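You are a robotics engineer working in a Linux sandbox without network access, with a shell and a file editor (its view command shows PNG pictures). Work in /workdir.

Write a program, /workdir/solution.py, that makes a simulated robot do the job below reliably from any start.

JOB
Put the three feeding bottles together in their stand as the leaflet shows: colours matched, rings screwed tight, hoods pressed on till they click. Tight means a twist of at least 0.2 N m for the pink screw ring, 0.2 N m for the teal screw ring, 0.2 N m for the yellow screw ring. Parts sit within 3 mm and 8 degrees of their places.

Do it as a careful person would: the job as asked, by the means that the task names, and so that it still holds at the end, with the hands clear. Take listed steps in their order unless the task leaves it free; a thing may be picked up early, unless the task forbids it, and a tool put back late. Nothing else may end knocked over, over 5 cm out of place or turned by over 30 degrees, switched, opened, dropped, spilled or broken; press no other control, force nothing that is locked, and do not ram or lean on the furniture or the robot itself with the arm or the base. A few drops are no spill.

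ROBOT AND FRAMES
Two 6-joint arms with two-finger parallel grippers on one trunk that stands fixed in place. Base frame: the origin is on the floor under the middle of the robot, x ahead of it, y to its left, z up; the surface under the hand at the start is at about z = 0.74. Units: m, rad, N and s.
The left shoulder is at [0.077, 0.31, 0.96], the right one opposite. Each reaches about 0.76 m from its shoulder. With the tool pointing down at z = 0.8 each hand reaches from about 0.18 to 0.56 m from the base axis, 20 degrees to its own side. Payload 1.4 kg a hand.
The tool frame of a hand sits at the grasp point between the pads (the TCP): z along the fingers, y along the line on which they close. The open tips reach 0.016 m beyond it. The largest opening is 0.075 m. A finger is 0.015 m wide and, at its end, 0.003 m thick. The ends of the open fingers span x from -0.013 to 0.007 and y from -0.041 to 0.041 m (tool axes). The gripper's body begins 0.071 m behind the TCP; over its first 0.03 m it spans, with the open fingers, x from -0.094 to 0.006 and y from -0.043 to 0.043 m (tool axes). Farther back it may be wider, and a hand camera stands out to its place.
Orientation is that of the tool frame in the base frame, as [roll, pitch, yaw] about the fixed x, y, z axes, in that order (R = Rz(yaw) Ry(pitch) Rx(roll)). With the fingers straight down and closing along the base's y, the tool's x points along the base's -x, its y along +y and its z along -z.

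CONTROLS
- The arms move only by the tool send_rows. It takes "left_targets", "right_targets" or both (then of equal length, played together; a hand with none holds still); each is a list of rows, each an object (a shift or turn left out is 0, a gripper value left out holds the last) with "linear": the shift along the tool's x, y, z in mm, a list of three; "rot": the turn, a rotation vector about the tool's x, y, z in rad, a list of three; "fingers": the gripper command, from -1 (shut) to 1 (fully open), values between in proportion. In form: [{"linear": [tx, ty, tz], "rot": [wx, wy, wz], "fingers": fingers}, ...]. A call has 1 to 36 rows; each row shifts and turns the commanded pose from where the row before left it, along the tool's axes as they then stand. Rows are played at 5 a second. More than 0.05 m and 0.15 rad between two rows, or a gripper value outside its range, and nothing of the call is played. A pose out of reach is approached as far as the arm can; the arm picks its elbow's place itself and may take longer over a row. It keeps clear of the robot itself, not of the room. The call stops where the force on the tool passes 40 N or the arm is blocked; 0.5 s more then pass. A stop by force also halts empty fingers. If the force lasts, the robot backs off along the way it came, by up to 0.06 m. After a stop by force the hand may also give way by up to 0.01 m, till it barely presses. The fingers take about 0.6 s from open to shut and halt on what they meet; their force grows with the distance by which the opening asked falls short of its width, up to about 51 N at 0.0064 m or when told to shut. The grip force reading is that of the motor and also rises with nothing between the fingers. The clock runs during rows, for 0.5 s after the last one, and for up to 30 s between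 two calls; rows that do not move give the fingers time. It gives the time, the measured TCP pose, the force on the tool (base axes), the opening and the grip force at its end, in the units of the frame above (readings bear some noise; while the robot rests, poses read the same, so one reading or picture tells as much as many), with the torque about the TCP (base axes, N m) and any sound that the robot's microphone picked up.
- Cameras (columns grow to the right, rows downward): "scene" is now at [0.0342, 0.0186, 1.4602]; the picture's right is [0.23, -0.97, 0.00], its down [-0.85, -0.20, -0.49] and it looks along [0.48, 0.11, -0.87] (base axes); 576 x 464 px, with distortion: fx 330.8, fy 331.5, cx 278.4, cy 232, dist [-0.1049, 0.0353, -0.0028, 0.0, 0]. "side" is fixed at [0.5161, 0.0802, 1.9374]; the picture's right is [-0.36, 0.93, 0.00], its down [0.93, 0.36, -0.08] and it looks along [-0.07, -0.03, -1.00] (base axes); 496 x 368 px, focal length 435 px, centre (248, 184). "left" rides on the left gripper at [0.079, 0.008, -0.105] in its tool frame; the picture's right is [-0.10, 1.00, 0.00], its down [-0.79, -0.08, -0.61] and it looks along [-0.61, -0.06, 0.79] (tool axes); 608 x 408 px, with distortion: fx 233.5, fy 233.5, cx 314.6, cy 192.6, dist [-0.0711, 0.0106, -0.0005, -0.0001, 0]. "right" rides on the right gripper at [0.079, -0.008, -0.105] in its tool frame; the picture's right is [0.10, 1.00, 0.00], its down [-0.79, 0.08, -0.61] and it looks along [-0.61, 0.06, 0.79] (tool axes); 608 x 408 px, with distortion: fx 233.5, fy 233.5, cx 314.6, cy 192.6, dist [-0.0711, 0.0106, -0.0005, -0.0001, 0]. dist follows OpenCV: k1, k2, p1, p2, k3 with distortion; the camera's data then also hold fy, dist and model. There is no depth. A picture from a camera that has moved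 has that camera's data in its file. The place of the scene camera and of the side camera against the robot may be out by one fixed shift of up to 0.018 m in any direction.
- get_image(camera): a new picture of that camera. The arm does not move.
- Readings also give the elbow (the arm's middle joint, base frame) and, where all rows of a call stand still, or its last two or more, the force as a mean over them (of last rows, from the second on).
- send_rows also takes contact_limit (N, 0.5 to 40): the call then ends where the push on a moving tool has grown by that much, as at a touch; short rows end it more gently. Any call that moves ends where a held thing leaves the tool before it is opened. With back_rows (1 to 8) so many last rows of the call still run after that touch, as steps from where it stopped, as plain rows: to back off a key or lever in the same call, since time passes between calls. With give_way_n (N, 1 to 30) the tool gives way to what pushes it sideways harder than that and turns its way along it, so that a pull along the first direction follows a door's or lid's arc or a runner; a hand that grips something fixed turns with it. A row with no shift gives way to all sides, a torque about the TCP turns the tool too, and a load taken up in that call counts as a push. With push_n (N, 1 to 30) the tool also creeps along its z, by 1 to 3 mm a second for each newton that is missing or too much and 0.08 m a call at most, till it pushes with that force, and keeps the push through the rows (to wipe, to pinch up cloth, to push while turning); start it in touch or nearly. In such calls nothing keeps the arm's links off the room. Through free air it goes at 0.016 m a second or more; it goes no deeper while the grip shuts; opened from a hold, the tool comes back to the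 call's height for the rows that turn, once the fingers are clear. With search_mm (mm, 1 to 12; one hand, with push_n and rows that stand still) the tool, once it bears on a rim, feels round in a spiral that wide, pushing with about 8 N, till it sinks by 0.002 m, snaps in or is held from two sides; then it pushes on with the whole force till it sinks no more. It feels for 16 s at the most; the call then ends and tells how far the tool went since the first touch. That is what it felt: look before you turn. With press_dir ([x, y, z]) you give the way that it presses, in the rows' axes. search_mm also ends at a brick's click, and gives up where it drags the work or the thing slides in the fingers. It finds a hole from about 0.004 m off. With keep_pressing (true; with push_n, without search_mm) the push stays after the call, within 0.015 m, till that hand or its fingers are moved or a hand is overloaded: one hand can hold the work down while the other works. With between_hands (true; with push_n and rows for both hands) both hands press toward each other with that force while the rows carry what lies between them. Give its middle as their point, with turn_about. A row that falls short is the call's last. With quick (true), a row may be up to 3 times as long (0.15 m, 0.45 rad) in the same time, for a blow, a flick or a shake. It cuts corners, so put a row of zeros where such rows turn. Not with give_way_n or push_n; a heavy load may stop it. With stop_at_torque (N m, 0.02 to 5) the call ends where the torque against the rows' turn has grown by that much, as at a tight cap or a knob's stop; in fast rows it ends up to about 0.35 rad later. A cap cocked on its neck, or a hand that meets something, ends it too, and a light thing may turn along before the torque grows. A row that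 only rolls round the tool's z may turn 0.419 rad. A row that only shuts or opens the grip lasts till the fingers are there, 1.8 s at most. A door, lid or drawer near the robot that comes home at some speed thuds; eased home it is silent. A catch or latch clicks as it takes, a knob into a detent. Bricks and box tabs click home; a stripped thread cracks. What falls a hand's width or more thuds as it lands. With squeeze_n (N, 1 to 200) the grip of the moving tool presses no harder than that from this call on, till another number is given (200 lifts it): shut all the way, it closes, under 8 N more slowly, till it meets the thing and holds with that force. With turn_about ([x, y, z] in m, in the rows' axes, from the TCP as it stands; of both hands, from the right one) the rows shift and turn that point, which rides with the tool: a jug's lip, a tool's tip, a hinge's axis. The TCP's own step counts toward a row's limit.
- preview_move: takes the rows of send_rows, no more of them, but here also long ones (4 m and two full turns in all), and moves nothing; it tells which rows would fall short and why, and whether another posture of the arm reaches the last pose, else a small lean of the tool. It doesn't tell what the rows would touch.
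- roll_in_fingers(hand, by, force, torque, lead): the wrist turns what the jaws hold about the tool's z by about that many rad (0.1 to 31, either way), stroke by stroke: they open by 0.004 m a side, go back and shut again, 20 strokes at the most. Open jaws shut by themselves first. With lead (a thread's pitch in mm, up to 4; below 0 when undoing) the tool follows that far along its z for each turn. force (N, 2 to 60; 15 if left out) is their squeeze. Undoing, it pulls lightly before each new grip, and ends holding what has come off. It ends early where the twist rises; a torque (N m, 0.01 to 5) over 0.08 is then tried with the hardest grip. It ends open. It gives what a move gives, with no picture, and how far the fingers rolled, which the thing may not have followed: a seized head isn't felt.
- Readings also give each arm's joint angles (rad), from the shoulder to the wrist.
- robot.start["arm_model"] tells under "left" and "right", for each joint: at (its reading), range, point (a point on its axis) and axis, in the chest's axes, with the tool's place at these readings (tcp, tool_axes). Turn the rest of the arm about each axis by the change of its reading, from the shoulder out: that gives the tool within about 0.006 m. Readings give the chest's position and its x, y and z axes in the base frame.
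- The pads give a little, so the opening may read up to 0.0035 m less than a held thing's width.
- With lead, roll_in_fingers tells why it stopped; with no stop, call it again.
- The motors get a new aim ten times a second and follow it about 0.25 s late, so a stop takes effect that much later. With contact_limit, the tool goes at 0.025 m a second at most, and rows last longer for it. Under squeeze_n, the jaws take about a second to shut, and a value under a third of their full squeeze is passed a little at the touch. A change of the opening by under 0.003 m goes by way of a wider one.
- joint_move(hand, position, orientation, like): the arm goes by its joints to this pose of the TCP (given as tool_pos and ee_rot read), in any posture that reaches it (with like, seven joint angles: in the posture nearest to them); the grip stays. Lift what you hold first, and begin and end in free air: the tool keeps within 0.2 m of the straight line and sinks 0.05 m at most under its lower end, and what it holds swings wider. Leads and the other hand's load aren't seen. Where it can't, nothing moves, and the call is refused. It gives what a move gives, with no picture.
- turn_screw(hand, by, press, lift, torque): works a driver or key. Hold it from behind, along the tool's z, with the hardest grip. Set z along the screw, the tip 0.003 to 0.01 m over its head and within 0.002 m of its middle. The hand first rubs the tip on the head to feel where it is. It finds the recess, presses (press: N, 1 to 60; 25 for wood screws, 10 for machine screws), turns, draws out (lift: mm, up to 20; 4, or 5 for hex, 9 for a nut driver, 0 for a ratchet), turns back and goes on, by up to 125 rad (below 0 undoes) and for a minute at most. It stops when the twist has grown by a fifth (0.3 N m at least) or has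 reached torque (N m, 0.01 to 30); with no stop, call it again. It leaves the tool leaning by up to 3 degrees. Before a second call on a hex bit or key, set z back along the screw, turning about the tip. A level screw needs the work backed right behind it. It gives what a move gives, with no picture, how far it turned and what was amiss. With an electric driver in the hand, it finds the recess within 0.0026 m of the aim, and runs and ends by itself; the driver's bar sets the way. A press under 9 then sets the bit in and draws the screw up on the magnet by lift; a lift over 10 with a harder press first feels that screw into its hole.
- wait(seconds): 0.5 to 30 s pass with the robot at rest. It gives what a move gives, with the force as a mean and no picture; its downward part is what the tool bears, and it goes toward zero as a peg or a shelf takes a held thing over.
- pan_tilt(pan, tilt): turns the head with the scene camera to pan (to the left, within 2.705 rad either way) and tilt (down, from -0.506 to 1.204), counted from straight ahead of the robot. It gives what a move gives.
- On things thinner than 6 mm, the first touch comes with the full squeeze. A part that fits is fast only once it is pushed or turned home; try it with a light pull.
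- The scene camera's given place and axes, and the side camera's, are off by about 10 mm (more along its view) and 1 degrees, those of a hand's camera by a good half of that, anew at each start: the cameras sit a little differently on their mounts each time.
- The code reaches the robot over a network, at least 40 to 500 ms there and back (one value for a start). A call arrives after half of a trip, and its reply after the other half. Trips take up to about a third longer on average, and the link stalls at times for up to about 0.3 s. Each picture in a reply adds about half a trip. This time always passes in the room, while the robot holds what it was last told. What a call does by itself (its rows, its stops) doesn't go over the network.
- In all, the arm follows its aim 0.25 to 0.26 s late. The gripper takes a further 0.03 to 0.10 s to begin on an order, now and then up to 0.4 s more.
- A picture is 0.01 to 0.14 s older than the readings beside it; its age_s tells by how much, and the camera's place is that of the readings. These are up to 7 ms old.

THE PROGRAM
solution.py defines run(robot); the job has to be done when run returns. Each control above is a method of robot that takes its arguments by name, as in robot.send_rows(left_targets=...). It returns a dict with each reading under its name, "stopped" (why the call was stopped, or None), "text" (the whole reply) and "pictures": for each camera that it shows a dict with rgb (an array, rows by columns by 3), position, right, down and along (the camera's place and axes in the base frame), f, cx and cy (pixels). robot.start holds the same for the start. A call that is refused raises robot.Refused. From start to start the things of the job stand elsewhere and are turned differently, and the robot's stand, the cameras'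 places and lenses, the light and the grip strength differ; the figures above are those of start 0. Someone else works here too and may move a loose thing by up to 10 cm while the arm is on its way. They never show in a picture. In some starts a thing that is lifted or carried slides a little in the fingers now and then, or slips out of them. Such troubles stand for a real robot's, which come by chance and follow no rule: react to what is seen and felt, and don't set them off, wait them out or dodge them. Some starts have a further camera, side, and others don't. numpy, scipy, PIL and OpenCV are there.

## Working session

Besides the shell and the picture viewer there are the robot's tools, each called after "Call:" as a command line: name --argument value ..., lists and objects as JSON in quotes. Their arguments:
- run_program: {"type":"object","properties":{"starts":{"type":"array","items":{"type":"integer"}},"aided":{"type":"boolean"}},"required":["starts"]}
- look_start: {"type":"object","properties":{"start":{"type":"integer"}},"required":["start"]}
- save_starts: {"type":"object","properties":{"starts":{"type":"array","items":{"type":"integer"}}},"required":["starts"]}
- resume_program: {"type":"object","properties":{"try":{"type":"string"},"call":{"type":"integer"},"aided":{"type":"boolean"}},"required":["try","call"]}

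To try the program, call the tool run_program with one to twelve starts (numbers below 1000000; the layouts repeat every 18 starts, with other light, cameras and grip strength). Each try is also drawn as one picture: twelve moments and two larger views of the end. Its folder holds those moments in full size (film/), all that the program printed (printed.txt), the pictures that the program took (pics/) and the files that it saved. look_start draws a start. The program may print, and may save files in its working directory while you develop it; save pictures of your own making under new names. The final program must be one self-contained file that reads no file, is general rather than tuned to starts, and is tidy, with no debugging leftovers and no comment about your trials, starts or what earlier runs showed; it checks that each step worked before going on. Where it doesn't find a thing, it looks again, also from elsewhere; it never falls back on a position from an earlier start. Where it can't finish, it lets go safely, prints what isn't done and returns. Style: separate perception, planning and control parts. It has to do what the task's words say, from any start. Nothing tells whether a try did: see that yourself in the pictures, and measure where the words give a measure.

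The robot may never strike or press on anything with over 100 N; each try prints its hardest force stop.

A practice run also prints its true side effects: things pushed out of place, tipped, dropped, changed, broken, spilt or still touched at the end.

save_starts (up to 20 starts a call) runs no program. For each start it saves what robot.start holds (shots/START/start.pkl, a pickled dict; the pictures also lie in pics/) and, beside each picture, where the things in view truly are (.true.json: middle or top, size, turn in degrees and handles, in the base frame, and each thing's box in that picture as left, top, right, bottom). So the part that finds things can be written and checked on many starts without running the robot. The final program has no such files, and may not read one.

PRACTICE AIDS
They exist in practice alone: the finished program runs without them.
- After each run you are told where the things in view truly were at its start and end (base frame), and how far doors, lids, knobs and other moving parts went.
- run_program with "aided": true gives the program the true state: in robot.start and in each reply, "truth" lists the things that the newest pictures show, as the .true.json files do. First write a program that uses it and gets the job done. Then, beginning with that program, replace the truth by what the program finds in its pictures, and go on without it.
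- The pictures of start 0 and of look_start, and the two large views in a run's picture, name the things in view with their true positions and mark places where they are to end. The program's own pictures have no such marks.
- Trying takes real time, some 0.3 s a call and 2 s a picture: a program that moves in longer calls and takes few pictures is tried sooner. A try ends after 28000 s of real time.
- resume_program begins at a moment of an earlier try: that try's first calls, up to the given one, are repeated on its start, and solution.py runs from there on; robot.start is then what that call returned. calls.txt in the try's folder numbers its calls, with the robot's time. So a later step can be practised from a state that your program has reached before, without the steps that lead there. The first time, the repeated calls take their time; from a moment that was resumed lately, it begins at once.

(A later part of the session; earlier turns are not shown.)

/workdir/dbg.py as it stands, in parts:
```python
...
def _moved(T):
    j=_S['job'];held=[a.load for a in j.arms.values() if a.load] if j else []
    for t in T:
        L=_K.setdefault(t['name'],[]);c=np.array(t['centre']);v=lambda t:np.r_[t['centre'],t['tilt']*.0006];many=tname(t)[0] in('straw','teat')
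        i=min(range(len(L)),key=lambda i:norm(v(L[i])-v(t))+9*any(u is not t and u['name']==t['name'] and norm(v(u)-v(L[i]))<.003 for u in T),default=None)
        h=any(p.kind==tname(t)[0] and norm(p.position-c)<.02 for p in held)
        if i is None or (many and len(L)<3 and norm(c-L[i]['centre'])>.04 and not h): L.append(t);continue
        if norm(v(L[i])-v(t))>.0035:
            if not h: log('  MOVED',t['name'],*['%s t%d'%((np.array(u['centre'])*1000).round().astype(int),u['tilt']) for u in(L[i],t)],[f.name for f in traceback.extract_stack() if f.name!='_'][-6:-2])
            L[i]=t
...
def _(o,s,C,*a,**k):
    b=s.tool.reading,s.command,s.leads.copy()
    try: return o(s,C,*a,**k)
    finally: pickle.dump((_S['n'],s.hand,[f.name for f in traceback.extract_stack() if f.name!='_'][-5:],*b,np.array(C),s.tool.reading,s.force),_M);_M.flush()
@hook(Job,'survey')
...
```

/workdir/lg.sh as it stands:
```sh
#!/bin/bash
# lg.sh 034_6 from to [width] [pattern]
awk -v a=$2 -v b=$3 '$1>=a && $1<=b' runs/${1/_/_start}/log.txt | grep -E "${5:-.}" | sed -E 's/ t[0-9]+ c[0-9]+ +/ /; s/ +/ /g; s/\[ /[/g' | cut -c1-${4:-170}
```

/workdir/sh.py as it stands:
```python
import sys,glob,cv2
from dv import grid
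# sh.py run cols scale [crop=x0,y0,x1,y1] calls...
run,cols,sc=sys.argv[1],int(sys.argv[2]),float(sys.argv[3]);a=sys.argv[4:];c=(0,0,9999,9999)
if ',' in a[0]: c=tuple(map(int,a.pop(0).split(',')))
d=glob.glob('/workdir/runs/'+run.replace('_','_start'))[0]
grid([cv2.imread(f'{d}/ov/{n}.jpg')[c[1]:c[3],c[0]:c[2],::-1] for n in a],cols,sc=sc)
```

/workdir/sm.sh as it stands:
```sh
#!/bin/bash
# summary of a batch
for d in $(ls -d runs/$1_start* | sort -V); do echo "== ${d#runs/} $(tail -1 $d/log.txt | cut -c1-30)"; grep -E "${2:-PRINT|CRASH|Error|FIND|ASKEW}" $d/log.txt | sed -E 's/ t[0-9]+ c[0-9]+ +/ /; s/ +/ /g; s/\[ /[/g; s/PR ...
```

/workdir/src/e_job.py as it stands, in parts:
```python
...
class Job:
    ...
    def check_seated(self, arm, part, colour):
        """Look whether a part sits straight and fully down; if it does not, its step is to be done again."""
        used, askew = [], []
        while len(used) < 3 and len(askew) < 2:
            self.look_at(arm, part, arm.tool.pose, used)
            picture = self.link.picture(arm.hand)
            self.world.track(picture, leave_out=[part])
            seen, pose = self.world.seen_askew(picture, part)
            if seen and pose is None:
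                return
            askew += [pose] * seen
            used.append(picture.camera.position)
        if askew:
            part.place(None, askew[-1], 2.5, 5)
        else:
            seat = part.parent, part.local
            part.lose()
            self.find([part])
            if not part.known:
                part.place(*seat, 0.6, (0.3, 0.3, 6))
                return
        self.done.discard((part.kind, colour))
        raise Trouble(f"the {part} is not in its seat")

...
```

Call:
run_program --starts '[5,14,6,11,0,2]' --aided true

```text
start 5: the program ran to its end; ended at 413 s after 221 calls; force stops 0; side effects: none; picture: runs/035_start5/film.png
truly, at the start (base frame, m): white bottle stand middle [0.455, 0.225, 0.754], turned -90.0 degrees; pink feeding bottle middle [0.491, 0.521, 0.806], turned -84.0 degrees; pink handle collar middle [0.551, 0.202, 0.767], turned 99.0 degrees; vent straw middle [0.331, 0.031, 0.758], turned 152.0 degrees; teat middle [0.39, -0.125, 0.764], turned 125.0 degrees; teal feeding bottle middle [0.549, 0.368, 0.802], turned 166.0 degrees; teal handle collar middle [0.446, 0.723, 0.769], turned 125.0 degrees; vent straw middle [0.508, -0.068, 0.76], turned 32.0 degrees; teat middle [0.531, -0.283, 0.76], turned 89.0 degrees; yellow feeding bottle middle [0.399, 0.512, 0.806], turned -84.0 degrees; yellow handle collar middle [0.326, 0.334, 0.767], turned 49.0 degrees; vent straw middle [0.406, -0.225, 0.757], turned 105.0 degrees; teat middle [0.367, -0.351, 0.76], turned 153.0 degrees; pink screw ring middle [0.312, -0.211, 0.754], turned -90.0 degrees; pink teat hood middle [0.546, 0.093, 0.766], turned -96.0 degrees; teal screw ring middle [0.312, -0.035, 0.754], turned -90.0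 degrees
truly, at the end (base frame, m): white bottle stand middle [0.455, 0.225, 0.754], turned -90.0 degrees; pink feeding bottle middle [0.459, 0.349, 0.808], turned -107.0 degrees; pink handle collar middle [0.459, 0.349, 0.825], turned 91.0 degrees; vent straw middle [0.331, 0.031, 0.758], turned 152.0 degrees; teat middle [0.39, -0.125, 0.764], turned 125.0 degrees; teal feeding bottle middle [0.458, 0.225, 0.808], turned 150.0 degrees; teal handle collar middle [0.431, 0.682, 0.758], turned 112.0 degrees; vent straw middle [0.508, -0.068, 0.76], turned 32.0 degrees; teat middle [0.531, -0.283, 0.76], turned 89.0 degrees; yellow feeding bottle middle [0.459, 0.099, 0.808], turned -144.0 degrees; yellow handle collar middle [0.459, 0.099, 0.825], turned -90.0 degrees; vent straw middle [0.46, 0.099, 0.841], turned 128.0 degrees; teat middle [0.367, -0.351, 0.76], turned 153.0 degrees; pink screw ring middle [0.312, -0.211, 0.754], turned -90.0 degrees; pink teat hood middle [0.546, 0.093, 0.766], turned -96.0 degrees; teal screw ring middle [0.312, -0.035, 0.754], turned -90.0 degrees

start 14: the program ran to its end; ended at 1487 s after 719 calls; force stops 0; side effects: none; picture: runs/035_start14/film.png
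truly, at the start (base frame, m): white bottle stand middle [0.455, 0.125, 0.754], turned -90.0 degrees; pink feeding bottle middle [0.644, 0.374, 0.802], turned 0.0 degrees; pink handle collar middle [0.522, 0.507, 0.775], turned -90.0 degrees; vent straw middle [0.336, -0.011, 0.753], turned -149.0 degrees; teat middle [0.554, -0.017, 0.76], turned 16.0 degrees; teal feeding bottle middle [0.522, 0.39, 0.806], turned -90.0 degrees; teal handle collar middle [0.325, 0.181, 0.767], turned -43.0 degrees; vent straw middle [0.641, -0.27, 0.753], turned -147.0 degrees; teat middle [0.392, -0.223, 0.764], turned -90.0 degrees; yellow feeding bottle middle [0.353, 0.448, 0.806], turned 101.0 degrees; yellow handle collar middle [0.272, 0.419, 0.767], turned 95.0 degrees; vent straw middle [0.529, -0.387, 0.753], turned -61.0 degrees; teat middle [0.697, -0.321, 0.76], turned -131.0 degrees; pink screw ring middle [0.428, -0.398, 0.75], turned -156.0 degrees; pink teat hood middle [0.643, -0.171, 0.766], turned 26.0 degrees; teal screw ring middle [0.257, -0.05, 0.75], turned 91.0 degrees
truly, at the end (base frame, m): white bottle stand middle [0.455, 0.125, 0.754], turned -90.0 degrees; pink feeding bottle middle [0.458, 0.25, 0.808], turned 11.0 degrees; pink handle collar middle [0.458, 0.249, 0.825], turned 89.0 degrees; vent straw middle [0.458, 0.25, 0.841], turned -27.0 degrees; teat middle [0.554, -0.017, 0.76], turned 16.0 degrees; teal feeding bottle middle [0.459, 0.125, 0.808], turned -126.0 degrees; teal handle collar middle [0.458, 0.125, 0.825], turned -91.0 degrees; vent straw middle [0.641, -0.27, 0.753], turned -147.0 degrees; teat middle [0.458, 0.25, 0.892], turned -41.0 degrees; yellow feeding bottle middle [0.46, 0.0, 0.808], turned 35.0 degrees;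 yellow handle collar middle [0.459, 0.0, 0.825], turned 90.0 degrees; vent straw middle [0.46, 0.0, 0.841], turned 43.0 degrees; teat middle [0.46, 0.0, 0.892], turned -125.0 degrees; pink screw ring middle [0.458, 0.25, 0.868], turned 114.0 degrees; pink teat hood middle [0.458, 0.25, 0.898], turned 108.0 degrees; teal screw ring middle [0.257, -0.05, 0.75], turned 91.0 degrees

start 6: the program ran to its end; ended at 439 s after 233 calls; force stops 0; side effects: none; picture: runs/035_start6/film.png
truly, at the start (base frame, m): white bottle stand middle [0.385, 0.135, 0.754], turned -89.0 degrees; pink feeding bottle middle [0.421, 0.397, 0.806], turned -92.0 degrees; pink handle collar middle [0.575, 0.198, 0.767], turned -83.0 degrees; vent straw middle [0.484, 0.106, 0.753], turned -146.0 degrees; teat middle [0.502, -0.059, 0.76], turned -107.0 degrees; teal feeding bottle middle [0.627, 0.401, 0.802], turned 79.0 degrees; teal handle collar middle [0.277, 0.466, 0.769], turned 105.0 degrees; vent straw middle [0.625, -0.378, 0.753], turned 164.0 degrees; teat middle [0.399, -0.258, 0.764], turned -124.0 degrees; yellow feeding bottle middle [0.558, 0.311, 0.802], turned -94.0 degrees; yellow handle collar middle [0.59, 0.518, 0.769], turned -37.0 degrees; vent straw middle [0.463, -0.386, 0.753], turned -84.0 degrees; teat middle [0.332, -0.467, 0.76], turned 94.0 degrees; pink screw ring middle [0.501, -0.182, 0.754], turned 161.0 degrees; pink teat hood middle [0.278, -0.034, 0.766], turned 91.0 degrees; teal screw ring middle [0.285, 0.056, 0.75], turned 97.0 degrees
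truly, at the end (base frame, m): white bottle stand middle [0.385, 0.135, 0.754], turned -89.0 degrees; pink feeding bottle middle [0.387, 0.26, 0.808], turned -113.0 degrees; pink handle collar middle [0.387, 0.26, 0.825], turned -88.0 degrees; vent straw middle [0.392, 0.011, 0.841], turned 101.0 degrees; teat middle [0.502, -0.059, 0.76], turned -107.0 degrees; teal feeding bottle middle [0.39, 0.135, 0.808], turned 42.0 degrees; teal handle collar middle [0.389, 0.136, 0.825], turned -89.0 degrees; vent straw middle [0.386, 0.26, 0.841], turned -51.0 degrees; teat middle [0.399, -0.258, 0.764], turned -124.0 degrees; yellow feeding bottle middle [0.392, 0.01, 0.808], turned -138.0 degrees; yellow handle collar middle [0.392, 0.011, 0.825], turned -88.0 degrees; vent straw middle [0.463, -0.386, 0.753], turned -84.0 degrees; teat middle [0.332, -0.467, 0.76], turned 94.0 degrees; pink screw ring middle [0.501, -0.182, 0.754], turned 161.0 degrees; pink teat hood middle [0.278, -0.034, 0.766], turned 91.0 degrees; teal screw ring middle [0.285, 0.056, 0.75], turned 97.0 degrees

start 11: the program ran to its end; ended at 1436 s after 735 calls; force stops 0; side effects: none; picture: runs/035_start11/film.png
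truly, at the start (base frame, m): white bottle stand middle [0.478, 0.187, 0.754], turned 101.0 degrees; pink feeding bottle middle [0.45, 0.5, 0.806], turned -178.0 degrees; pink handle collar middle [0.435, 0.609, 0.771], turned 177.0 degrees; vent straw middle [0.342, -0.075, 0.761], turned -13.0 degrees; teat middle [0.298, -0.352, 0.76], turned -88.0 degrees; teal feeding bottle middle [0.285, 0.322, 0.802], turned -11.0 degrees; teal handle collar middle [0.303, 0.623, 0.769], turned -32.0 degrees; vent straw middle [0.556, -0.14, 0.755], turned -103.0 degrees; teat middle [0.627, -0.291, 0.76], turned 122.0 degrees; yellow feeding bottle middle [0.284, 0.225, 0.802], turned 40.0 degrees; yellow handle collar middle [0.683, 0.469, 0.767], turned 79.0 degrees; vent straw middle [0.474, -0.365, 0.753], turned 179.0 degrees; teat middle [0.361, 0.038, 0.76], turned -104.0 degrees; pink screw ring middle [0.262, -0.261, 0.754], turned -90.0 degrees; pink teat hood middle [0.421, -0.173, 0.77], turned -90.0 degrees; teal screw ring middle [0.274, 0.064, 0.75], turned -4.0 degrees
truly, at the end (base frame, m): white bottle stand middle [0.478, 0.187, 0.754], turned 100.0 degrees; pink feeding bottle middle [0.496, 0.063, 0.808], turned 129.0 degrees; pink handle collar middle [0.496, 0.063, 0.825], turned 99.0 degrees; vent straw middle [0.413, 0.273, 0.772], turned -160.0 degrees; teat middle [0.497, 0.062, 0.892], turned 6.0 degrees; teal feeding bottle middle [0.475, 0.186, 0.808], turned -29.0 degrees; teal handle collar middle [0.475, 0.186, 0.825], turned -71.0 degrees; vent straw middle [0.496, 0.062, 0.841], turned 41.0 degrees; teat middle [0.627, -0.291, 0.76], turned 122.0 degrees; yellow feeding bottle middle [0.409, 0.373, 0.793], turned 175.0 degrees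; yellow handle collar middle [0.443, 0.244, 0.795], turned -144.0 degrees; vent straw middle [0.473, 0.186, 0.841], turned 151.0 degrees; teat middle [0.473, 0.187, 0.892], turned -85.0 degrees; pink screw ring middle [0.496, 0.063, 0.867], turned -38.0 degrees; pink teat hood middle [0.496, 0.063, 0.898], turned -95.0 degrees; teal screw ring middle [0.295, 0.254, 0.75], turned -25.0 degrees

start 0: the program ran to its end; ended at 470 s after 237 calls; force stops 0; side effects: none; picture: runs/035_start0/film.png
truly, at the start (base frame, m): white bottle stand middle [0.464, 0.236, 0.754], turned -35.0 degrees; pink feeding bottle middle [0.309, 0.488, 0.802], turned -28.0 degrees; pink handle collar middle [0.585, 0.564, 0.775], turned -92.0 degrees; vent straw middle [0.622, -0.088, 0.755], turned 74.0 degrees; teat middle [0.479, 0.051, 0.76], turned 168.0 degrees; teal feeding bottle middle [0.582, 0.447, 0.806], turned -92.0 degrees; teal handle collar middle [0.357, 0.632, 0.769], turned 142.0 degrees; vent straw middle [0.375, -0.315, 0.753], turned -102.0 degrees; teat middle [0.456, -0.094, 0.764], turned 96.0 degrees; yellow feeding bottle middle [0.398, 0.452, 0.806], turned -92.0 degrees; yellow handle collar middle [0.493, 0.567, 0.775], turned -92.0 degrees; vent straw middle [0.525, -0.249, 0.756], turned -34.0 degrees; teat middle [0.442, -0.211, 0.764], turned -90.0 degrees; pink screw ring middle [0.346, 0.051, 0.75], turned 179.0 degrees; pink teat hood middle [0.719, -0.192, 0.766], turned 28.0 degrees; teal screw ring middle [0.362, -0.035, 0.754], turned -90.0 degrees
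truly, at the end (base frame, m): white bottle stand middle [0.464, 0.236, 0.754], turned -35.0 degrees; pink feeding bottle middle [0.364, 0.311, 0.808], turned -32.0 degrees; pink handle collar middle [0.364, 0.311, 0.825], turned 144.0 degrees; vent straw middle [0.622, -0.088, 0.755], turned 74.0 degrees; teat middle [0.479, 0.051, 0.76], turned 168.0 degrees; teal feeding bottle middle [0.466, 0.239, 0.808], turned -108.0 degrees; teal handle collar middle [0.466, 0.24, 0.825], turned 144.0 degrees; vent straw middle [0.364, 0.31, 0.841], turned 148.0 degrees; teat middle [0.456, -0.094, 0.764], turned 96.0 degrees; yellow feeding bottle middle [0.569, 0.167, 0.808], turned -126.0 degrees; yellow handle collar middle [0.569, 0.168, 0.825], turned 145.0 degrees; vent straw middle [0.525, -0.249, 0.756], turned -34.0 degrees; teat middle [0.442, -0.211, 0.764], turned -90.0 degrees; pink screw ring middle [0.346, 0.051, 0.75], turned 179.0 degrees; pink teat hood middle [0.719, -0.192, 0.766], turned 28.0 degrees; teal screw ring middle [0.362, -0.035, 0.754], turned -90.0 degrees

start 2: the program ran to its end; ended at 401 s after 204 calls; force stops 0; side effects: pink feeder handles is still touched; picture: runs/035_start2/film.png
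truly, at the start (base frame, m): white bottle stand middle [0.455, 0.175, 0.754], turned -90.0 degrees; pink feeding bottle middle [0.344, 0.342, 0.802], turned -120.0 degrees; pink handle collar middle [0.556, 0.576, 0.761], turned -30.0 degrees; vent straw middle [0.652, -0.256, 0.753], turned -81.0 degrees; teat middle [0.615, -0.083, 0.76], turned 118.0 degrees; teal feeding bottle middle [0.558, 0.34, 0.802], turned 163.0 degrees; teal handle collar middle [0.285, 0.495, 0.769], turned -126.0 degrees; vent straw middle [0.518, -0.059, 0.755], turned -177.0 degrees; teat middle [0.351, -0.198, 0.764], turned -62.0 degrees; yellow feeding bottle middle [0.299, 0.187, 0.802], turned -63.0 degrees; yellow handle collar middle [0.43, 0.557, 0.775], turned -90.0 degrees; vent straw middle [0.372, -0.113, 0.757], turned 98.0 degrees; teat middle [0.457, -0.129, 0.764], turned -74.0 degrees; pink screw ring middle [0.476, -0.401, 0.75], turned 91.0 degrees; pink teat hood middle [0.307, 0.031, 0.766], turned 10.0 degrees; teal screw ring middle [0.312, -0.085, 0.754], turned -90.0 degrees
truly, at the end (base frame, m): white bottle stand middle [0.464, 0.168, 0.754], turned -88.0 degrees; pink feeding bottle middle [0.463, 0.293, 0.808], turned -125.0 degrees; pink handle collar middle [0.558, 0.583, 0.806], turned -30.0 degrees; vent straw middle [0.652, -0.256, 0.753], turned -81.0 degrees; teat middle [0.615, -0.083, 0.76], turned 118.0 degrees; teal feeding bottle middle [0.468, 0.168, 0.808], turned 143.0 degrees; teal handle collar middle [0.468, 0.169, 0.825], turned 90.0 degrees; vent straw middle [0.518, -0.059, 0.755], turned -177.0 degrees; teat middle [0.351, -0.198, 0.764], turned -62.0 degrees; yellow feeding bottle middle [0.473, 0.043, 0.808], turned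 -69.0 degrees; yellow handle collar middle [0.314, 0.325, 0.767], turned 180.0 degrees; vent straw middle [0.372, -0.113, 0.757], turned 98.0 degrees; teat middle [0.457, -0.129, 0.764], turned -74.0 degrees; pink screw ring middle [0.476, -0.401, 0.75], turned 91.0 degrees; pink teat hood middle [0.307, 0.031, 0.766], turned 10.0 degrees; teal screw ring middle [0.312, -0.085, 0.754], turned -90.0 degrees
```

```bash
cd /workdir && ./sm.sh 035
```

```text
== 035_start0 237 t469 c101 END
175 FIND ['blue straw']
237 CRASH Traceback (most recent call last):
TypeError: can't multiply sequence by non-int of type 'numpy.bool'
== 035_start2 204 t401 c86 END
157 yellow collar: the yellow collar did not go down into its seat
167 yellow collar: the yellow collar did not go down into its seat
173 yellow collar: the stand is not where it was
173 FIND ['white stand']
185 yellow collar: the yellow collar did not go down into its seat
204 pink collar: no place to put the pink collar
204 teal straw: no place to put the pink collar
204 The left arm stays where it is: no place to put the pink collar
204 Not done: collar of the pink bottle, collar of the yellow bottle, straw of the pink bottle, straw of the teal bottle
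== 035_start5 221 t413 c86 END
169 teal collar: the fingers did not close well on the teal collar
175 teal collar: the teal collar is not where it was
175 FIND ['teal collar']
189 teal collar: the fingers did not close well on the teal collar
195 teal collar: the teal collar is not where it was
221 CRASH Traceback (most recent call last):
TypeError: can't multiply sequence by non-int of type 'numpy.bool'
== 035_start6 233 t439 c83 END
92 seat True 0.63 ASKEW [391.7 3.2 807.6] t5 yellow bottle [390.5 7.9 807.3] y-44 t0 true [391 11 808] y-138 t0
233 CRASH Traceback (most recent call last):
TypeError: can't multiply sequence by non-int of type 'numpy.bool'
== 035_start11 735 t1436 c248 END
199 teal straw: the stand is not where it was
199 FIND ['white stand', 'blue straw']
216 seat True 0.13 ASKEW [446.3 317.9 848.6] t14 blue straw [435.5 312. 840.9] y17 t0 true [453 311 848] y83 t15
218 seat True 0.16 ASKEW [442.8 313.8 846.3] t15 blue straw [438.1 314.1 840.8] y17 t0 true [453 311 848] y83 t15
218 yellow straw: the blue straw is not in its seat
233 yellow straw: stopped in row 4 (left hand): the held thing left the tool; the commanded pose is now the measured one
234 yellow straw: the blue straw slipped out of the fingers
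234 FIND ['blue straw']
251 pink straw: the left arm fell short
251 FIND ['blue straw']
305 FIND ['blue straw']
338 pink straw: the blue straw is not where it was
338 FIND ['blue straw']
407 FIND ['blue straw']
== 035_start14 719 t1487 c191 END
282 teal straw: out of the right arm's reach
284 teal straw: out of the right arm's reach
286 teal straw: out of the right arm's reach
288 teal straw: out of the right arm's reach
346 pink teat: the stand is not where it was
346 FIND ['white stand']
361 seat True 0.51 ASKEW [462.5 247.9 900.3] t17 white teat [458. 248.7 891.7] y0 t0 true [468 248 897] y-53 t19
363 seat True 0.38 ASKEW [464.8 246.1 897.9] t17 white teat [457.4 248.9 891.7] y0 t0 true [468 248 897] y-53 t19
363 pink teat: the white teat is not in its seat
716 seat True 0.74 ASKEW [456.2 248.5 900.7] t14 pink hood [456.9 248.5 897.7] y29 t0 true [458 250 898] y108 t0
719 Not done: straw of the teal bottle, teat of the teal bottle, ring of the teal bottle, hood of the teal bottle
```

```bash
cd /workdir && sed -i 's/askew += \[pose\] \* seen/askew += [pose] if seen else []/' src/e_job.py && ./lg.sh 035_14 400 720 130 'stroke|twisted|handles|heard|PRINT' | sed 's/true //g'; ./lg.sh 035_11 407 735 130 'stroke|twisted|handles|heard|PRINT'| sed 's/true //g'
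```

```text
408 handles -2.1 [460 0 825] y88 t0
414 stroke right 149 deg N 16 tilt 24 - [460 0 808] y33 t0
419 twisted 149 (False,) before 0 - [460 0 808] y32 t0 [455 125 754] y-90 t0
420 handles -4.2 [460 0 825] y86 t0
424 stroke right 149 deg N 16 tilt 24 - [460 0 810] y32 t0
429 twisted 150 (False,) before 147 - [460 0 808] y29 t0 [455 125 754] y-90 t0
430 handles -6.8 [460 0 825] y84 t0
434 stroke right 149 deg N 16 tilt 24 - [460 0 808] y29 t0
439 twisted 150 (False,) before 294 - [460 -1 808] y27 t0 [455 125 754] y-90 t0
440 handles -8.6 [460 0 825] y82 t0
445 stroke right 57 deg N 16 tilt 18 - [460 -1 808] y27 t0
450 twisted 57 (False,) before 442 - [460 0 808] y26 t0 [455 125 754] y-90 t0
451 handles -9.0 [460 0 825] y81 t0
455 stroke right 43 deg N 21 tilt 11 - [460 -1 808] y26 t0
460 twisted 31 (True,) before 499 - [460 -1 808] y24 t0 [455 125 754] y-90 t0
461 handles -11.4 [460 -1 825] y78 t0
462 handles -11.5 [460 -1 825] y78 t0
468 stroke right 11 deg N 1 tilt 48 - [460 -1 808] y24 t0
473 twisted -12 (False,) before 527 - [460 0 808] y35 t0 [455 125 754] y-90 t0
474 handles -0.2 [460 0 825] y90 t0
540 handles 3.3 [459 249 825] y93 t0
548 stroke left 194 deg N 16 tilt 0 [459 249 873] y-75 t0 [459 249 808] y15 t0
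553 twisted 194 (False,) before 0 [459 249 871] y91 t0 [459 249 808] y12 t0 [455 125 754] y-90 t0
554 handles 1.3 [459 249 825] y91 t0
559 stroke left 194 deg N 16 tilt 0 [459 249 871] y91 t0 [459 249 808] y12 t0
564 twisted 195 (False,) before 192 [459 249 869] y-103 t0 [459 249 808] y10 t0 [455 125 754] y-90 t0
565 handles -1.0 [459 249 825] y89 t0
570 stroke left 115 deg N 16 tilt 0 [459 249 869] y-103 t0 [459 249 808] y10 t0
575 twisted 115 (False,) before 385 [459 249 868] y142 t0 [459 249 808] y9 t0 [455 125 754] y-90 t0
576 handles -3.6 [459 249 825] y87 t0
582 stroke left 45 deg N 27 tilt 0 [459 249 868] y142 t0 [459 249 808] y9 t0
587 twisted 44 (False,) before 497 [459 249 868] y97 t0 [459 249 808] y-6 t0 [455 125 754] y-90 t0
588 handles -17.3 [458 250 825] y73 t0
589 handles -17.4 [458 250 825] y73 t0
593 stroke left 17 deg N 1 tilt 48 [458 249 868] y97 t0 [459 249 808] y-6 t0
598 twisted -17 (False,) before 527 [458 250 868] y114 t0 [458 250 808] y11 t0 [455 125 754] y-90 t0
599 handles -0.9 [458 249 825] y89 t0
622 ! {'heard': 'snap'}
711 ! {'heard': 'snap'}
719 PRINT Not done: straw of the teal bottle, teat of the teal bottle, ring of the teal bottle, hood of the teal bottle
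440 PRINT The straw of the yellow bottle: the blue straw is not where it was
464 PRINT The teat of the teal bottle: the white teat did not go down into its seat
478 PRINT The teat of the teal bottle: the left arm fell short
521 PRINT The ring of the teal bottle: the stand is not where it was
538 PRINT The ring of the teal bottle: the teal ring did not go down into its seat
553 PRINT The ring of the teal bottle: the teal ring did not go down into its seat
568 PRINT The ring of the teal bottle: the teal ring did not go down into its seat
604 handles -0.0 [498 63 825] y100 t0
612 stroke right 97 deg N 11 tilt 36 [499 63 874] y132 t1 [498 63 808] y128 t1
617 twisted 97 (False,) before 0 [497 63 872] y35 t0 [497 63 808] y127 t0 [479 187 754] y100 t0
618 handles -1.4 [498 63 825] y99 t0
625 stroke right 97 deg N 11 tilt 36 [500 63 873] y35 t2 [498 63 809] y128 t1
630 twisted 97 (False,) before 95 [496 64 871] y-60 t0 [496 64 808] y129 t0 [478 187 754] y100 t0
631 handles -0.8 [497 65 825] y99 t0
638 stroke right 97 deg N 11 tilt 36 [495 64 872] y-61 t1 [496 63 809] y128 t1
643 twisted 97 (False,) before 193 [497 62 870] y-158 t0 [497 62 808] y126 t0 [478 187 754] y100 t0
644 handles -4.4 [496 63 825] y96 t0
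651 stroke right 82 deg N 12 tilt 30 [496 62 870] y-158 t0 [496 62 808] y126 t0
656 twisted 82 (False,) before 286 [496 62 869] y120 t0 [496 62 808] y125 t0 [478 187 754] y100 t0
657 handles -5.4 [496 63 825] y94 t0
661 stroke right 82 deg N 12 tilt 30 [497 62 869] y120 t0 [497 62 808] y125 t0
666 twisted 81 (False,) before 367 [497 63 868] y39 t0 [497 63 808] y124 t0 [478 186 754] y100 t0
667 handles -6.1 [496 64 825] y94 t0
671 stroke right 52 deg N 12 tilt 30 [496 63 868] y39 t0 [496 63 808] y124 t0
676 twisted 52 (False,) before 447 [496 63 868] y-13 t0 [496 63 808] y123 t0 [478 187 754] y100 t0
677 handles -6.5 [496 63 825] y93 t0
684 stroke right 44 deg N 12 tilt 30 [496 63 868] y-13 t0 [496 63 808] y123 t0
689 twisted 42 (False,) before 499 [496 63 867] y-55 t0 [496 63 808] y113 t0 [479 187 754] y100 t0
690 handles -17.7 [496 63 825] y82 t0
691 handles -17.6 [496 63 825] y82 t0
697 stroke right 17 deg N 1 tilt 48 [496 62 867] y-55 t0 [496 62 808] y113 t0
702 twisted -17 (False,) before 530 [496 63 867] y-38 t0 [496 63 808] y129 t0 [478 187 754] y100 t0
703 handles -0.4 [496 63 825] y99 t0
728 ! {'heard': 'snap'}
735 PRINT Not done: straw of the yellow bottle, teat of the yellow bottle, ring of the teal bottle, ring of the yellow bottle, hoo
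```

```bash
cd /workdir && (./lg.sh 035_14 444 460 130 'push'; echo; ./lg.sh 035_14 570 588 130 'push'; echo;  ./lg.sh 035_11 671 690 130 'push') ; ./lg.sh 035_11 512 570 150 'pick|settle|glide|grip|put|HELD|PRINT|MOVED' | sed -E 's/d \[[^]]*\] bad//' | head -32
```

```text
446 push [0. -0. -16.] [-0.3 0.2 -3. ] F [-1.1 0. 13.1] T [-0.01, -0.13, -0.03] 0.0554
447 push [0. -0. -16.] [0. -0.7 -3.3] F [-1.8 -0.9 15.4] T [-0.04, -0.08, 0.06] 0.0554
448 push [0. 0. 0.] [1.6 -0.1 -0.2] F [-1.1 -1.3 1.2] T [-0.03, -0.03, -0.03] 0.0554
456 MOVED yellow feeding bottle [460 0 808] t1 [463 -4 810] t6 ['<lambda>', 'push', '<lambda>', 'send']
456 MOVED yellow handle collar [460 0 825] t0 [465 -5 827] t6 ['<lambda>', 'push', '<lambda>', 'send']
456 MOVED vent straw [460 0 841] t0 [466 -7 843] t6 ['<lambda>', 'push', '<lambda>', 'send']
456 MOVED teat [459 0 893] t0 [470 -10 893] t6 ['<lambda>', 'push', '<lambda>', 'send']
456 push [1.6 -1.6 -20.7] [-1.4 0.8 -5.9] F [-4.7 1.3 18.2] T [0.2, 0.1, -0.02] 0.0544
457 push [1.6 -1.6 -20.7] [-2.3 2.2 -2.1] F [0.6 -0.2 1.8] T [-0.01, -0.06, -0.08] 0.0544
458 MOVED yellow feeding bottle [463 -4 810] t6 [460 -1 808] t0 ['<lambda>', 'push', '<lambda>', 'send']
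458 MOVED yellow handle collar [465 -5 827] t6 [460 -1 825] t0 ['<lambda>', 'push', '<lambda>', 'send']
458 MOVED vent straw [466 -7 843] t6 [460 -2 841] t0 ['<lambda>', 'push', '<lambda>', 'send']
458 MOVED teat [470 -10 893] t6 [461 -2 892] t0 ['<lambda>', 'push', '<lambda>', 'send']
458 push [0. 0. 0.] [1.1 -1.5 -0.9] F [2. 2.1 2. ] T [-0.05, 0.02, -0.01] 0.0544

571 push [0. 0. -16.] [0.6 1. -3.1] F [-0.3 0.4 14.9] T [0.02, 0.05, 0.0] 0.0555
572 push [0. 0. -16.] [-0.6 -1.1 -2.8] F [2.3 -1.5 15.2] T [0.03, 0.22, 0.04] 0.0555
573 push [0. 0. 0.] [-0.6 -0.1 -0.5] F [1.2 -1. 1.4] T [0.03, 0.02, -0.02] 0.0555
583 push [0. 0. -27.] [-0.1 1. -5.9] F [1.2 -0.2 26.1] T [0.0, 0.1, 0.01] 0.0558
584 push [0. 0. -27.] [-0.9 -0.1 -5.4] F [1.1 -0.1 25.9] T [0.12, 0.14, 0.22] 0.0558
585 push [0. 0. 0.] [-1.3 0.9 -0.6] F [-0.7 0.1 0.1] T [0.01, -0.01, 0.01] 0.0558

672 MOVED pink feeding bottle [497 62 808] t1 [493 58 810] t6 ['<lambda>', 'push', '<lambda>', 'send']
672 MOVED pink handle collar [497 62 825] t1 [492 57 827] t6 ['<lambda>', 'push', '<lambda>', 'send']
672 MOVED teat [497 60 892] t1 [487 51 893] t6 ['<lambda>', 'push', '<lambda>', 'send']
672 MOVED vent straw [497 61 841] t1 [490 55 843] t6 ['<lambda>', 'push', '<lambda>', 'send']
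672 MOVED pink screw ring [497 61 869] t1 [488 53 870] t6 ['<lambda>', 'push', '<lambda>', 'send']
672 push [-1.3 -1.8 -12.4] [-3.2 -1.1 -4.4] F [2.3 2.5 13.7] T [0.11, -0.02, -0.07] 0.0558
673 push [-1.3 -1.8 -12.4] [1.7 -0.2 0.2] F [0. -1.2 2. ] T [-0.03, 0.04, 0.07] 0.0558
674 MOVED pink feeding bottle [493 58 810] t6 [497 63 808] t0 ['<lambda>', 'push', '<lambda>', 'send']
674 MOVED pink handle collar [492 57 827] t6 [497 64 825] t0 ['<lambda>', 'push', '<lambda>', 'send']
674 MOVED teat [487 51 893] t6 [497 63 892] t0 ['<lambda>', 'push', '<lambda>', 'send']
674 MOVED vent straw [490 55 843] t6 [496 63 841] t0 ['<lambda>', 'push', '<lambda>', 'send']
674 MOVED pink screw ring [488 53 870] t6 [497 63 868] t0 ['<lambda>', 'push', '<lambda>', 'send']
674 push [0. 0. 0.] [-0.1 0.3 1.3] F [-2.1 -1.5 0.9] T [0.04, 0.0, -0.02] 0.0558
685 MOVED pink feeding bottle [497 63 808] t0 [493 58 810] t7 ['<lambda>', 'push', '<lambda>', 'send']
685 MOVED pink handle collar [497 64 825] t0 [492 57 827] t7 ['<lambda>', 'push', '<lambda>', 'send']
685 MOVED teat [497 63 892] t0 [486 51 894] t7 ['<lambda>', 'push', '<lambda>', 'send']
685 MOVED vent straw [496 63 841] t0 [490 55 843] t7 ['<lambda>', 'push', '<lambda>', 'send']
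685 MOVED pink screw ring [497 63 868] t0 [488 53 870] t7 ['<lambda>', 'push', '<lambda>', 'send']
685 push [-1.3 -1.8 -12.5] [-4. -1.4 -8.6] F [2.7 2.9 12.8] T [0.15, -0.05, -0.05] 0.0544
686 push [-1.3 -1.8 -12.5] [-0.9 1.2 -4.2] F [0.1 -1. 0.3] T [-0.12, 0.05, -0.01] 0.0544
687 MOVED pink feeding bottle [493 58 810] t7 [496 62 811] t0 ['<lambda>', 'push', '<lambda>', 'send']
687 MOVED pink handle collar [492 57 827] t7 [496 63 828] t0 ['<lambda>', 'push', '<lambda>', 'send']
687 MOVED teat [486 51 894] t7 [495 62 895] t0 ['<lambda>', 'push', '<lambda>', 'send']
687 MOVED vent straw [490 55 843] t7 [495 62 844] t0 ['<lambda>', 'push', '<lambda>', 'send']
687 MOVED pink screw ring [488 53 870] t7 [496 62 870] t0 ['<lambda>', 'push', '<lambda>', 'send']
687 push [0. 0. 0.] [-1.3 -1.8 0.2] F [-2.9 -3. -2.5] T [0.04, 0.01, -0.01] 0.0544
512 settle 3 [-0.7 0.3 1.2] F [1. 0.7 1. ] 
513 grip 0.0558 [-0.2 0.1 -0.2]
514 glide [1.3 1.4 0.6] F [0. -0.4 -0.7] teal ring [267.5 69.4 780.7] y57 t1 true [275 66 781] y-4 t0 gap 0.0558
515 look right 5  HELD [3. -0.1 11.5] [-42.8 0.8 -38.1]
517 look right 4  blue_straw(1.0 0.32 0.9 0) HELD [2.9 -0.1 11.7] [-42.7 0.7 -38.2]
519 look right 4  yellow_collar(0.7 0.00 0.4 0) blue_straw(1.0 0.00 0.0 0) HELD [2.8 -0. 11.7] [-42.7 0.8 -38.2]
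521 look right 5  blue_straw(1.0 0.00 0.0 0) HELD [2.8 -0. 11.8] [-42.7 0.7 -38.2]
521 PRINT The ring of the teal bottle: the stand is not where it was
523 look scene 15 d bad yellow_collar(0.9 0.14 0.2 0) teal_ring(0.1 0.00 0.0 0) blue_straw(1.0 0.00 0.0 0) HELD [2.7 -0. 11.8] [-42.7 0.7 -38.2]
525 look right 2  white_teat(0.9 0.62 0.9 1) blue_straw(1.0 0.00 0.0 0) HELD [2.7 -0.1 11.9] [-42.7 0.8 -38.1]
527 look right 2  white_teat(0.9 0.28 0.7 4) blue_straw(1.0 0.44 0.8 1) HELD [2.6 -0.1 12. ] [-42.6 0.7 -38.3]
529 look right 3  pink_collar(0.7 0.06 0.6 2) teal_collar(0.9 0.06 0.5 0) white_teat(0.9 0.61 0.7 0) HELD [2.6 -0.1 12.3] [-42.6 0.
529 put [456.9 189.3 872.5] tilt 48 teal bottle [456.9 189.3 807.5] y-12 t0 true [475 187 808] y-30 t0
531 look right 2  white_teat(0.9 0.16 0.6 0) blue_straw(1.0 0.00 0.0 0) HELD [2.5 -0.1 12.3] [-42.6 0.8 -38.3]
535 settle 4 [3.2 4. 8.6] F [1.6 0.6 2.6] teal ring [459.9 193.1 898.1] y17 t2 true [466 189 900] y-44 t2
536 MOVED teat [475 187 894] t1 [475 191 892] t1 ['glide', 'follow', '<lambda>', 'send']
536 glide [6.2 6.5 12.9] F [-0.7 -1.1 3.4] teal ring [463.5 196.2 882.8] y17 t3 true [471 192 885] y-45 t3 gap 0.0558
537 glide [7.8 6.3 12.3] F [1.8 1.1 4.4] teal ring [465.1 195.9 882.1] y16 t3 true [474 190 883] y-45 t3 gap 0.0558
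538 MOVED teat [475 191 892] t1 [473 188 892] t0 ['glide', 'follow', '<lambda>', 'send']
538 glide [-2.6 -1.8 -4.5] F [-0.4 -0.4 -0.9] teal ring [454.2 187.5 927.8] y17 t1 true [462 183 929] y-44 t1 gap 0.0558
538 PRINT The ring of the teal bottle: the teal ring did not go down into its seat
540 look right 2  white_teat(0.9 0.22 0.8 11) blue_straw(1.0 0.00 0.3 0) HELD [2.4 -0.1 12.4] [-42.6 0.8 -38.3]
542 look right 2  teal_collar(0.9 0.56 0.9 36) yellow_collar(0.8 0.07 0.4 6) white_teat(0.9 0.40 0.9 0) HELD [3.3 -0. 12.8] [-44
544 look right 3  teal_collar(0.8 0.11 0.5 1) yellow_collar(0.6 0.46 0.4 0) white_teat(0.9 0.35 0.8 1) blue_straw(1.0 0.00 0.0 0) 
544 put [456.6 189.4 872.5] tilt 51 teal bottle [456.6 189.4 807.5] y-12 t0 true [475 187 808] y-30 t0
546 look right 2  teal_collar(0.6 0.09 0.8 9) white_teat(0.7 0.14 0.8 2) blue_straw(0.9 0.00 0.0 0) HELD [3.2 0. 13. ] [-44.5 0.7 -
547 MOVED vent straw [476 187 841] t0 [471 187 841] t2 ['glide', 'follow', '<lambda>', 'send']
547 MOVED teat [473 188 892] t0 [469 186 892] t2 ['glide', 'follow', '<lambda>', 'send']
549 MOVED teal feeding bottle [475 187 808] t0 [472 186 809] t2 ['glide', 'follow', '<lambda>', 'send']
549 MOVED teal handle collar [475 187 825] t0 [472 186 826] t2 ['glide', 'follow', '<lambda>', 'send']
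550 settle 4 [-0.6 -0.9 -1.3] F [-1.4 -1.2 -0.9] teal ring [456.1 188.6 888.2] y17 t0 true [463 184 890] y-44 t2
551 MOVED teal feeding bottle [472 186 809] t2 [475 188 808] t1 ['glide', 'follow', '<lambda>', 'send']
```

```bash
cd /workdir && sed -i "s/\[f.name for f in traceback.extract_stack() if f.name!='_'\]\[-6:-2\])/*[f.name for f in traceback.extract_stack() if f.name not in('_','<lambda>','send','follow','_moved')][-3:])/; s/if f.name!='_'\]\[-5:\]/if f.name not in('_','<lambda>')][-5:]/" dbg.py && ./lg.sh 035_11 186 251 190 | sed -E 's/F \[[^]]*\]//; s/\[.(<lam|glide|follow|push|travel).*//' | grep -v HELDX | head -60; python3 sh.py 035_11 3 0.66 195 197 199 203 205 207
```

```text
186 MOVED vent straw [342 -75 761] t83 [348 -76 761] t83 
187 settle 2 [6.3 -0.8 7.1]  
189 MOVED vent straw [348 -76 761] t83 [350 -73 761] t83 
190 settle 3 [-1.3 11.6 -6.3]  
191 MOVED vent straw [350 -73 761] t83 [344 -70 761] t83 ['grip', 'set_fingers', '<lambda>', 'send']
191 grip 0.0407 [3.5 0.6 -0.3]
192 MOVED pink screw ring [262 -261 754] t0 [260 -253 754] t0 
192 MOVED pink teat hood [421 -173 770] t0 [420 -167 770] t0 
192 glide [-2. -2.9 3.1]  blue straw [329.7 -70.2 794.4] y-22 t84 true [340 -72 794] y-17 t84 gap 0.0407
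193 look left 6 d [0.6 -2.1 1.5] bad blue_straw(0.9 0.41 0.9 1) HELD [21.1 2.5 6.8] [-55.7 -4.2 -12.9]
195 look left 3 d [-0.2 -0.2 -0.2] bad HELD [21.1 2.6 7.2] [-55.4 -4.3 -14. ]
197 look left 1 d [-0. -0. 0.] bad HELD [21.1 2.6 7.1] [-55.3 -4.3 -14.2]
199 look left 4 d [-0.1 0.3 0. ] bad HELD [21. 2.6 7.3] [-55.2 -4.4 -14.7]
199 PRINT The straw of the teal bottle: the stand is not where it was
199 FIND ['white stand', 'blue straw']
201 look scene 20 d bad blue_straw(0.2 0.00 0.0 0) HELD [21. 2.6 7.4] [-55.2 -4.4 -14.7]
201 TASK blue straw [235.7 427.7 1202.5] y54 t4 true [238 422 1205] y127 t2 -> yellow
203 look left 2 d [-1.2 0.8 -1.6] bad yellow_collar(0.6 0.48 0.8 1) HELD [21.1 2.6 7.4] [-55.1 -4.4 -15. ]
203 put [435.5 312. 840.9] tilt 74 yellow bottle [435.5 312. 807.9] y2 t0 true [452 309 808] y67 t0
205 look left 1 d [0. 0. -0.] bad HELD [21.2 2.7 7.6] [-55.1 -4.4 -15.1]
209 settle 4 [14.7 -2.6 13.8]  blue straw [447.7 309.3 884.7] y15 t4 true [452 305 887] y88 t6
210 glide [5.6 1.1 0.5]  blue straw [442.6 313.4 855.6] y17 t4 true [446 308 858] y89 t6 gap 0.0407
211 MOVED vent straw [446 308 858] t6 [449 310 852] t12 ['open', 'set_fingers', '<lambda>', 'send']
211 MOVED yellow feeding bottle [452 309 808] t0 [455 314 810] t6 ['open', 'set_fingers', '<lambda>', 'send']
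211 MOVED yellow handle collar [452 310 825] t0 [456 317 827] t6 ['open', 'set_fingers', '<lambda>', 'send']
212 MOVED vent straw [449 310 852] t12 [453 311 848] t15 
212 put done blue straw [435.5 312. 840.9] y17 t0 true [453 311 848] y83 t15
214 look left 0 d [0. 0. 0.] bad
214 seat False 0.00 blue straw [435.5 312. 840.9] y17 t0 true [453 311 848] y83 t15
216 look left 0 d [0. 0. 0.] bad
216 seat True 0.13 ASKEW [446.3 317.9 848.6] t14 blue straw [435.5 312. 840.9] y17 t0 true [453 311 848] y83 t15
218 look left 9 d [-5.4 -4. -1.4] bad yellow_collar(0.6 0.06 0.6 12)
218 seat True 0.16 ASKEW [442.8 313.8 846.3] t15 blue straw [438.1 314.1 840.8] y17 t0 true [453 311 848] y83 t15
218 PRINT The straw of the yellow bottle: the blue straw is not in its seat
218 TASK blue straw [442.8 313.8 846.3] y16 t15 true [453 311 848] y83 t15 -> yellow
220 look left 16 d [-6.3 0.7 -0.4] bad blue_straw(0.9 0.50 0.9 0)
222 look left 15 d [-0.3 0.3 0.3] bad yellow_collar(0.9 0.10 0.5 0)
222 pick left blue straw [444.8 315.2 849. ] y16 t16 true [453 311 848] y83 t15 site 0 cost -1.1 tilt 14 incl -13 [8. 40. -15. 64. -14. 11.]
224 settle 2 [-5.3 -4. 5.5]  
226 MOVED vent straw [453 311 848] t15 [447 303 845] t10 
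226 MOVED yellow feeding bottle [455 314 810] t6 [452 309 808] t0 
226 MOVED yellow handle collar [456 317 827] t6 [453 310 825] t0 
227 settle 3 [-4.6 0.1 1.9]  
228 MOVED vent straw [447 303 845] t10 [452 310 841] t0 ['grip', 'set_fingers', '<lambda>', 'send']
228 grip 0.0349 [-1.7 -1.8 2.2]
229 MOVED yellow feeding bottle [452 309 808] t0 [450 319 859] t1 
229 MOVED yellow handle collar [453 310 825] t0 [451 318 876] t1 
229 glide [-4.6 0.7 22.6]  blue straw [442.6 319.8 901.8] y-5 t15 true [450 318 893] y80 t2 gap 0.0349
230 look left 12 d [0.5 0.4 0.8] bad blue_straw(0.9 0.05 0.5 1) yellow_collar(0.9 0.05 0.4 1) HELD [-1. 0. 39.3] [-12.8 -0. -55.9]
231 MOVED yellow feeding bottle [450 319 859] t1 [471 387 818] t20 
231 MOVED yellow handle collar [451 318 876] t1 [470 380 833] t20 
232 look left 1 d [1.7 -0. 0.9] bad yellow_collar(0.9 0.00 0.1 0) blue_straw(0.9 0.04 0.5 1) HELD [-1. 0. 39.3] [-12.8 -0. -55.9]
232 put [444.1 312.9 840.6] tilt 12 yellow bottle [444.1 312.9 807.6] y2 t0 true [471 387 818] y79 t20
233 MOVED vent straw [470 375 849] t19 [470 373 850] t11 
233 MOVED yellow feeding bottle [471 387 818] t20 [474 389 817] t17 
233 MOVED yellow handle collar [470 380 833] t20 [475 383 833] t17 
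233 ! {'stopped in row 4 (left hand)': 'the held thing left the tool; the commanded pose is now the measured one'}
233 PRINT The straw of the yellow bottle: stopped in row 4 (left hand): the held thing left the tool; the commanded pose is now the measured one
233 TASK blue straw [468.6 374.2 908.5] y8 t10 true [470 373 850] y69 t11 -> yellow
234 PRINT The straw of the yellow bottle: the blue straw slipped out of the fingers[ WARN:0@0.096] global loadsave.cpp:275 findDecoder imread_('/workdir/runs/035_start11/ov/207.jpg'): can't open/read file: check file path/integrity
Traceback (most recent call last):
  File "/workdir/sh.py", line 7, in <module>
    grid([cv2.imread(f'{d}/ov/{n}.jpg')[c[1]:c[3],c[0]:c[2],::-1] for n in a],cols,sc=sc)
          ~~~~~~~~~~~~~~~~~~~~~~~~~~~~~^^^^^^^^^^^^^^^^^^^^^^^^^^
TypeError: 'NoneType' object is not subscriptable
```

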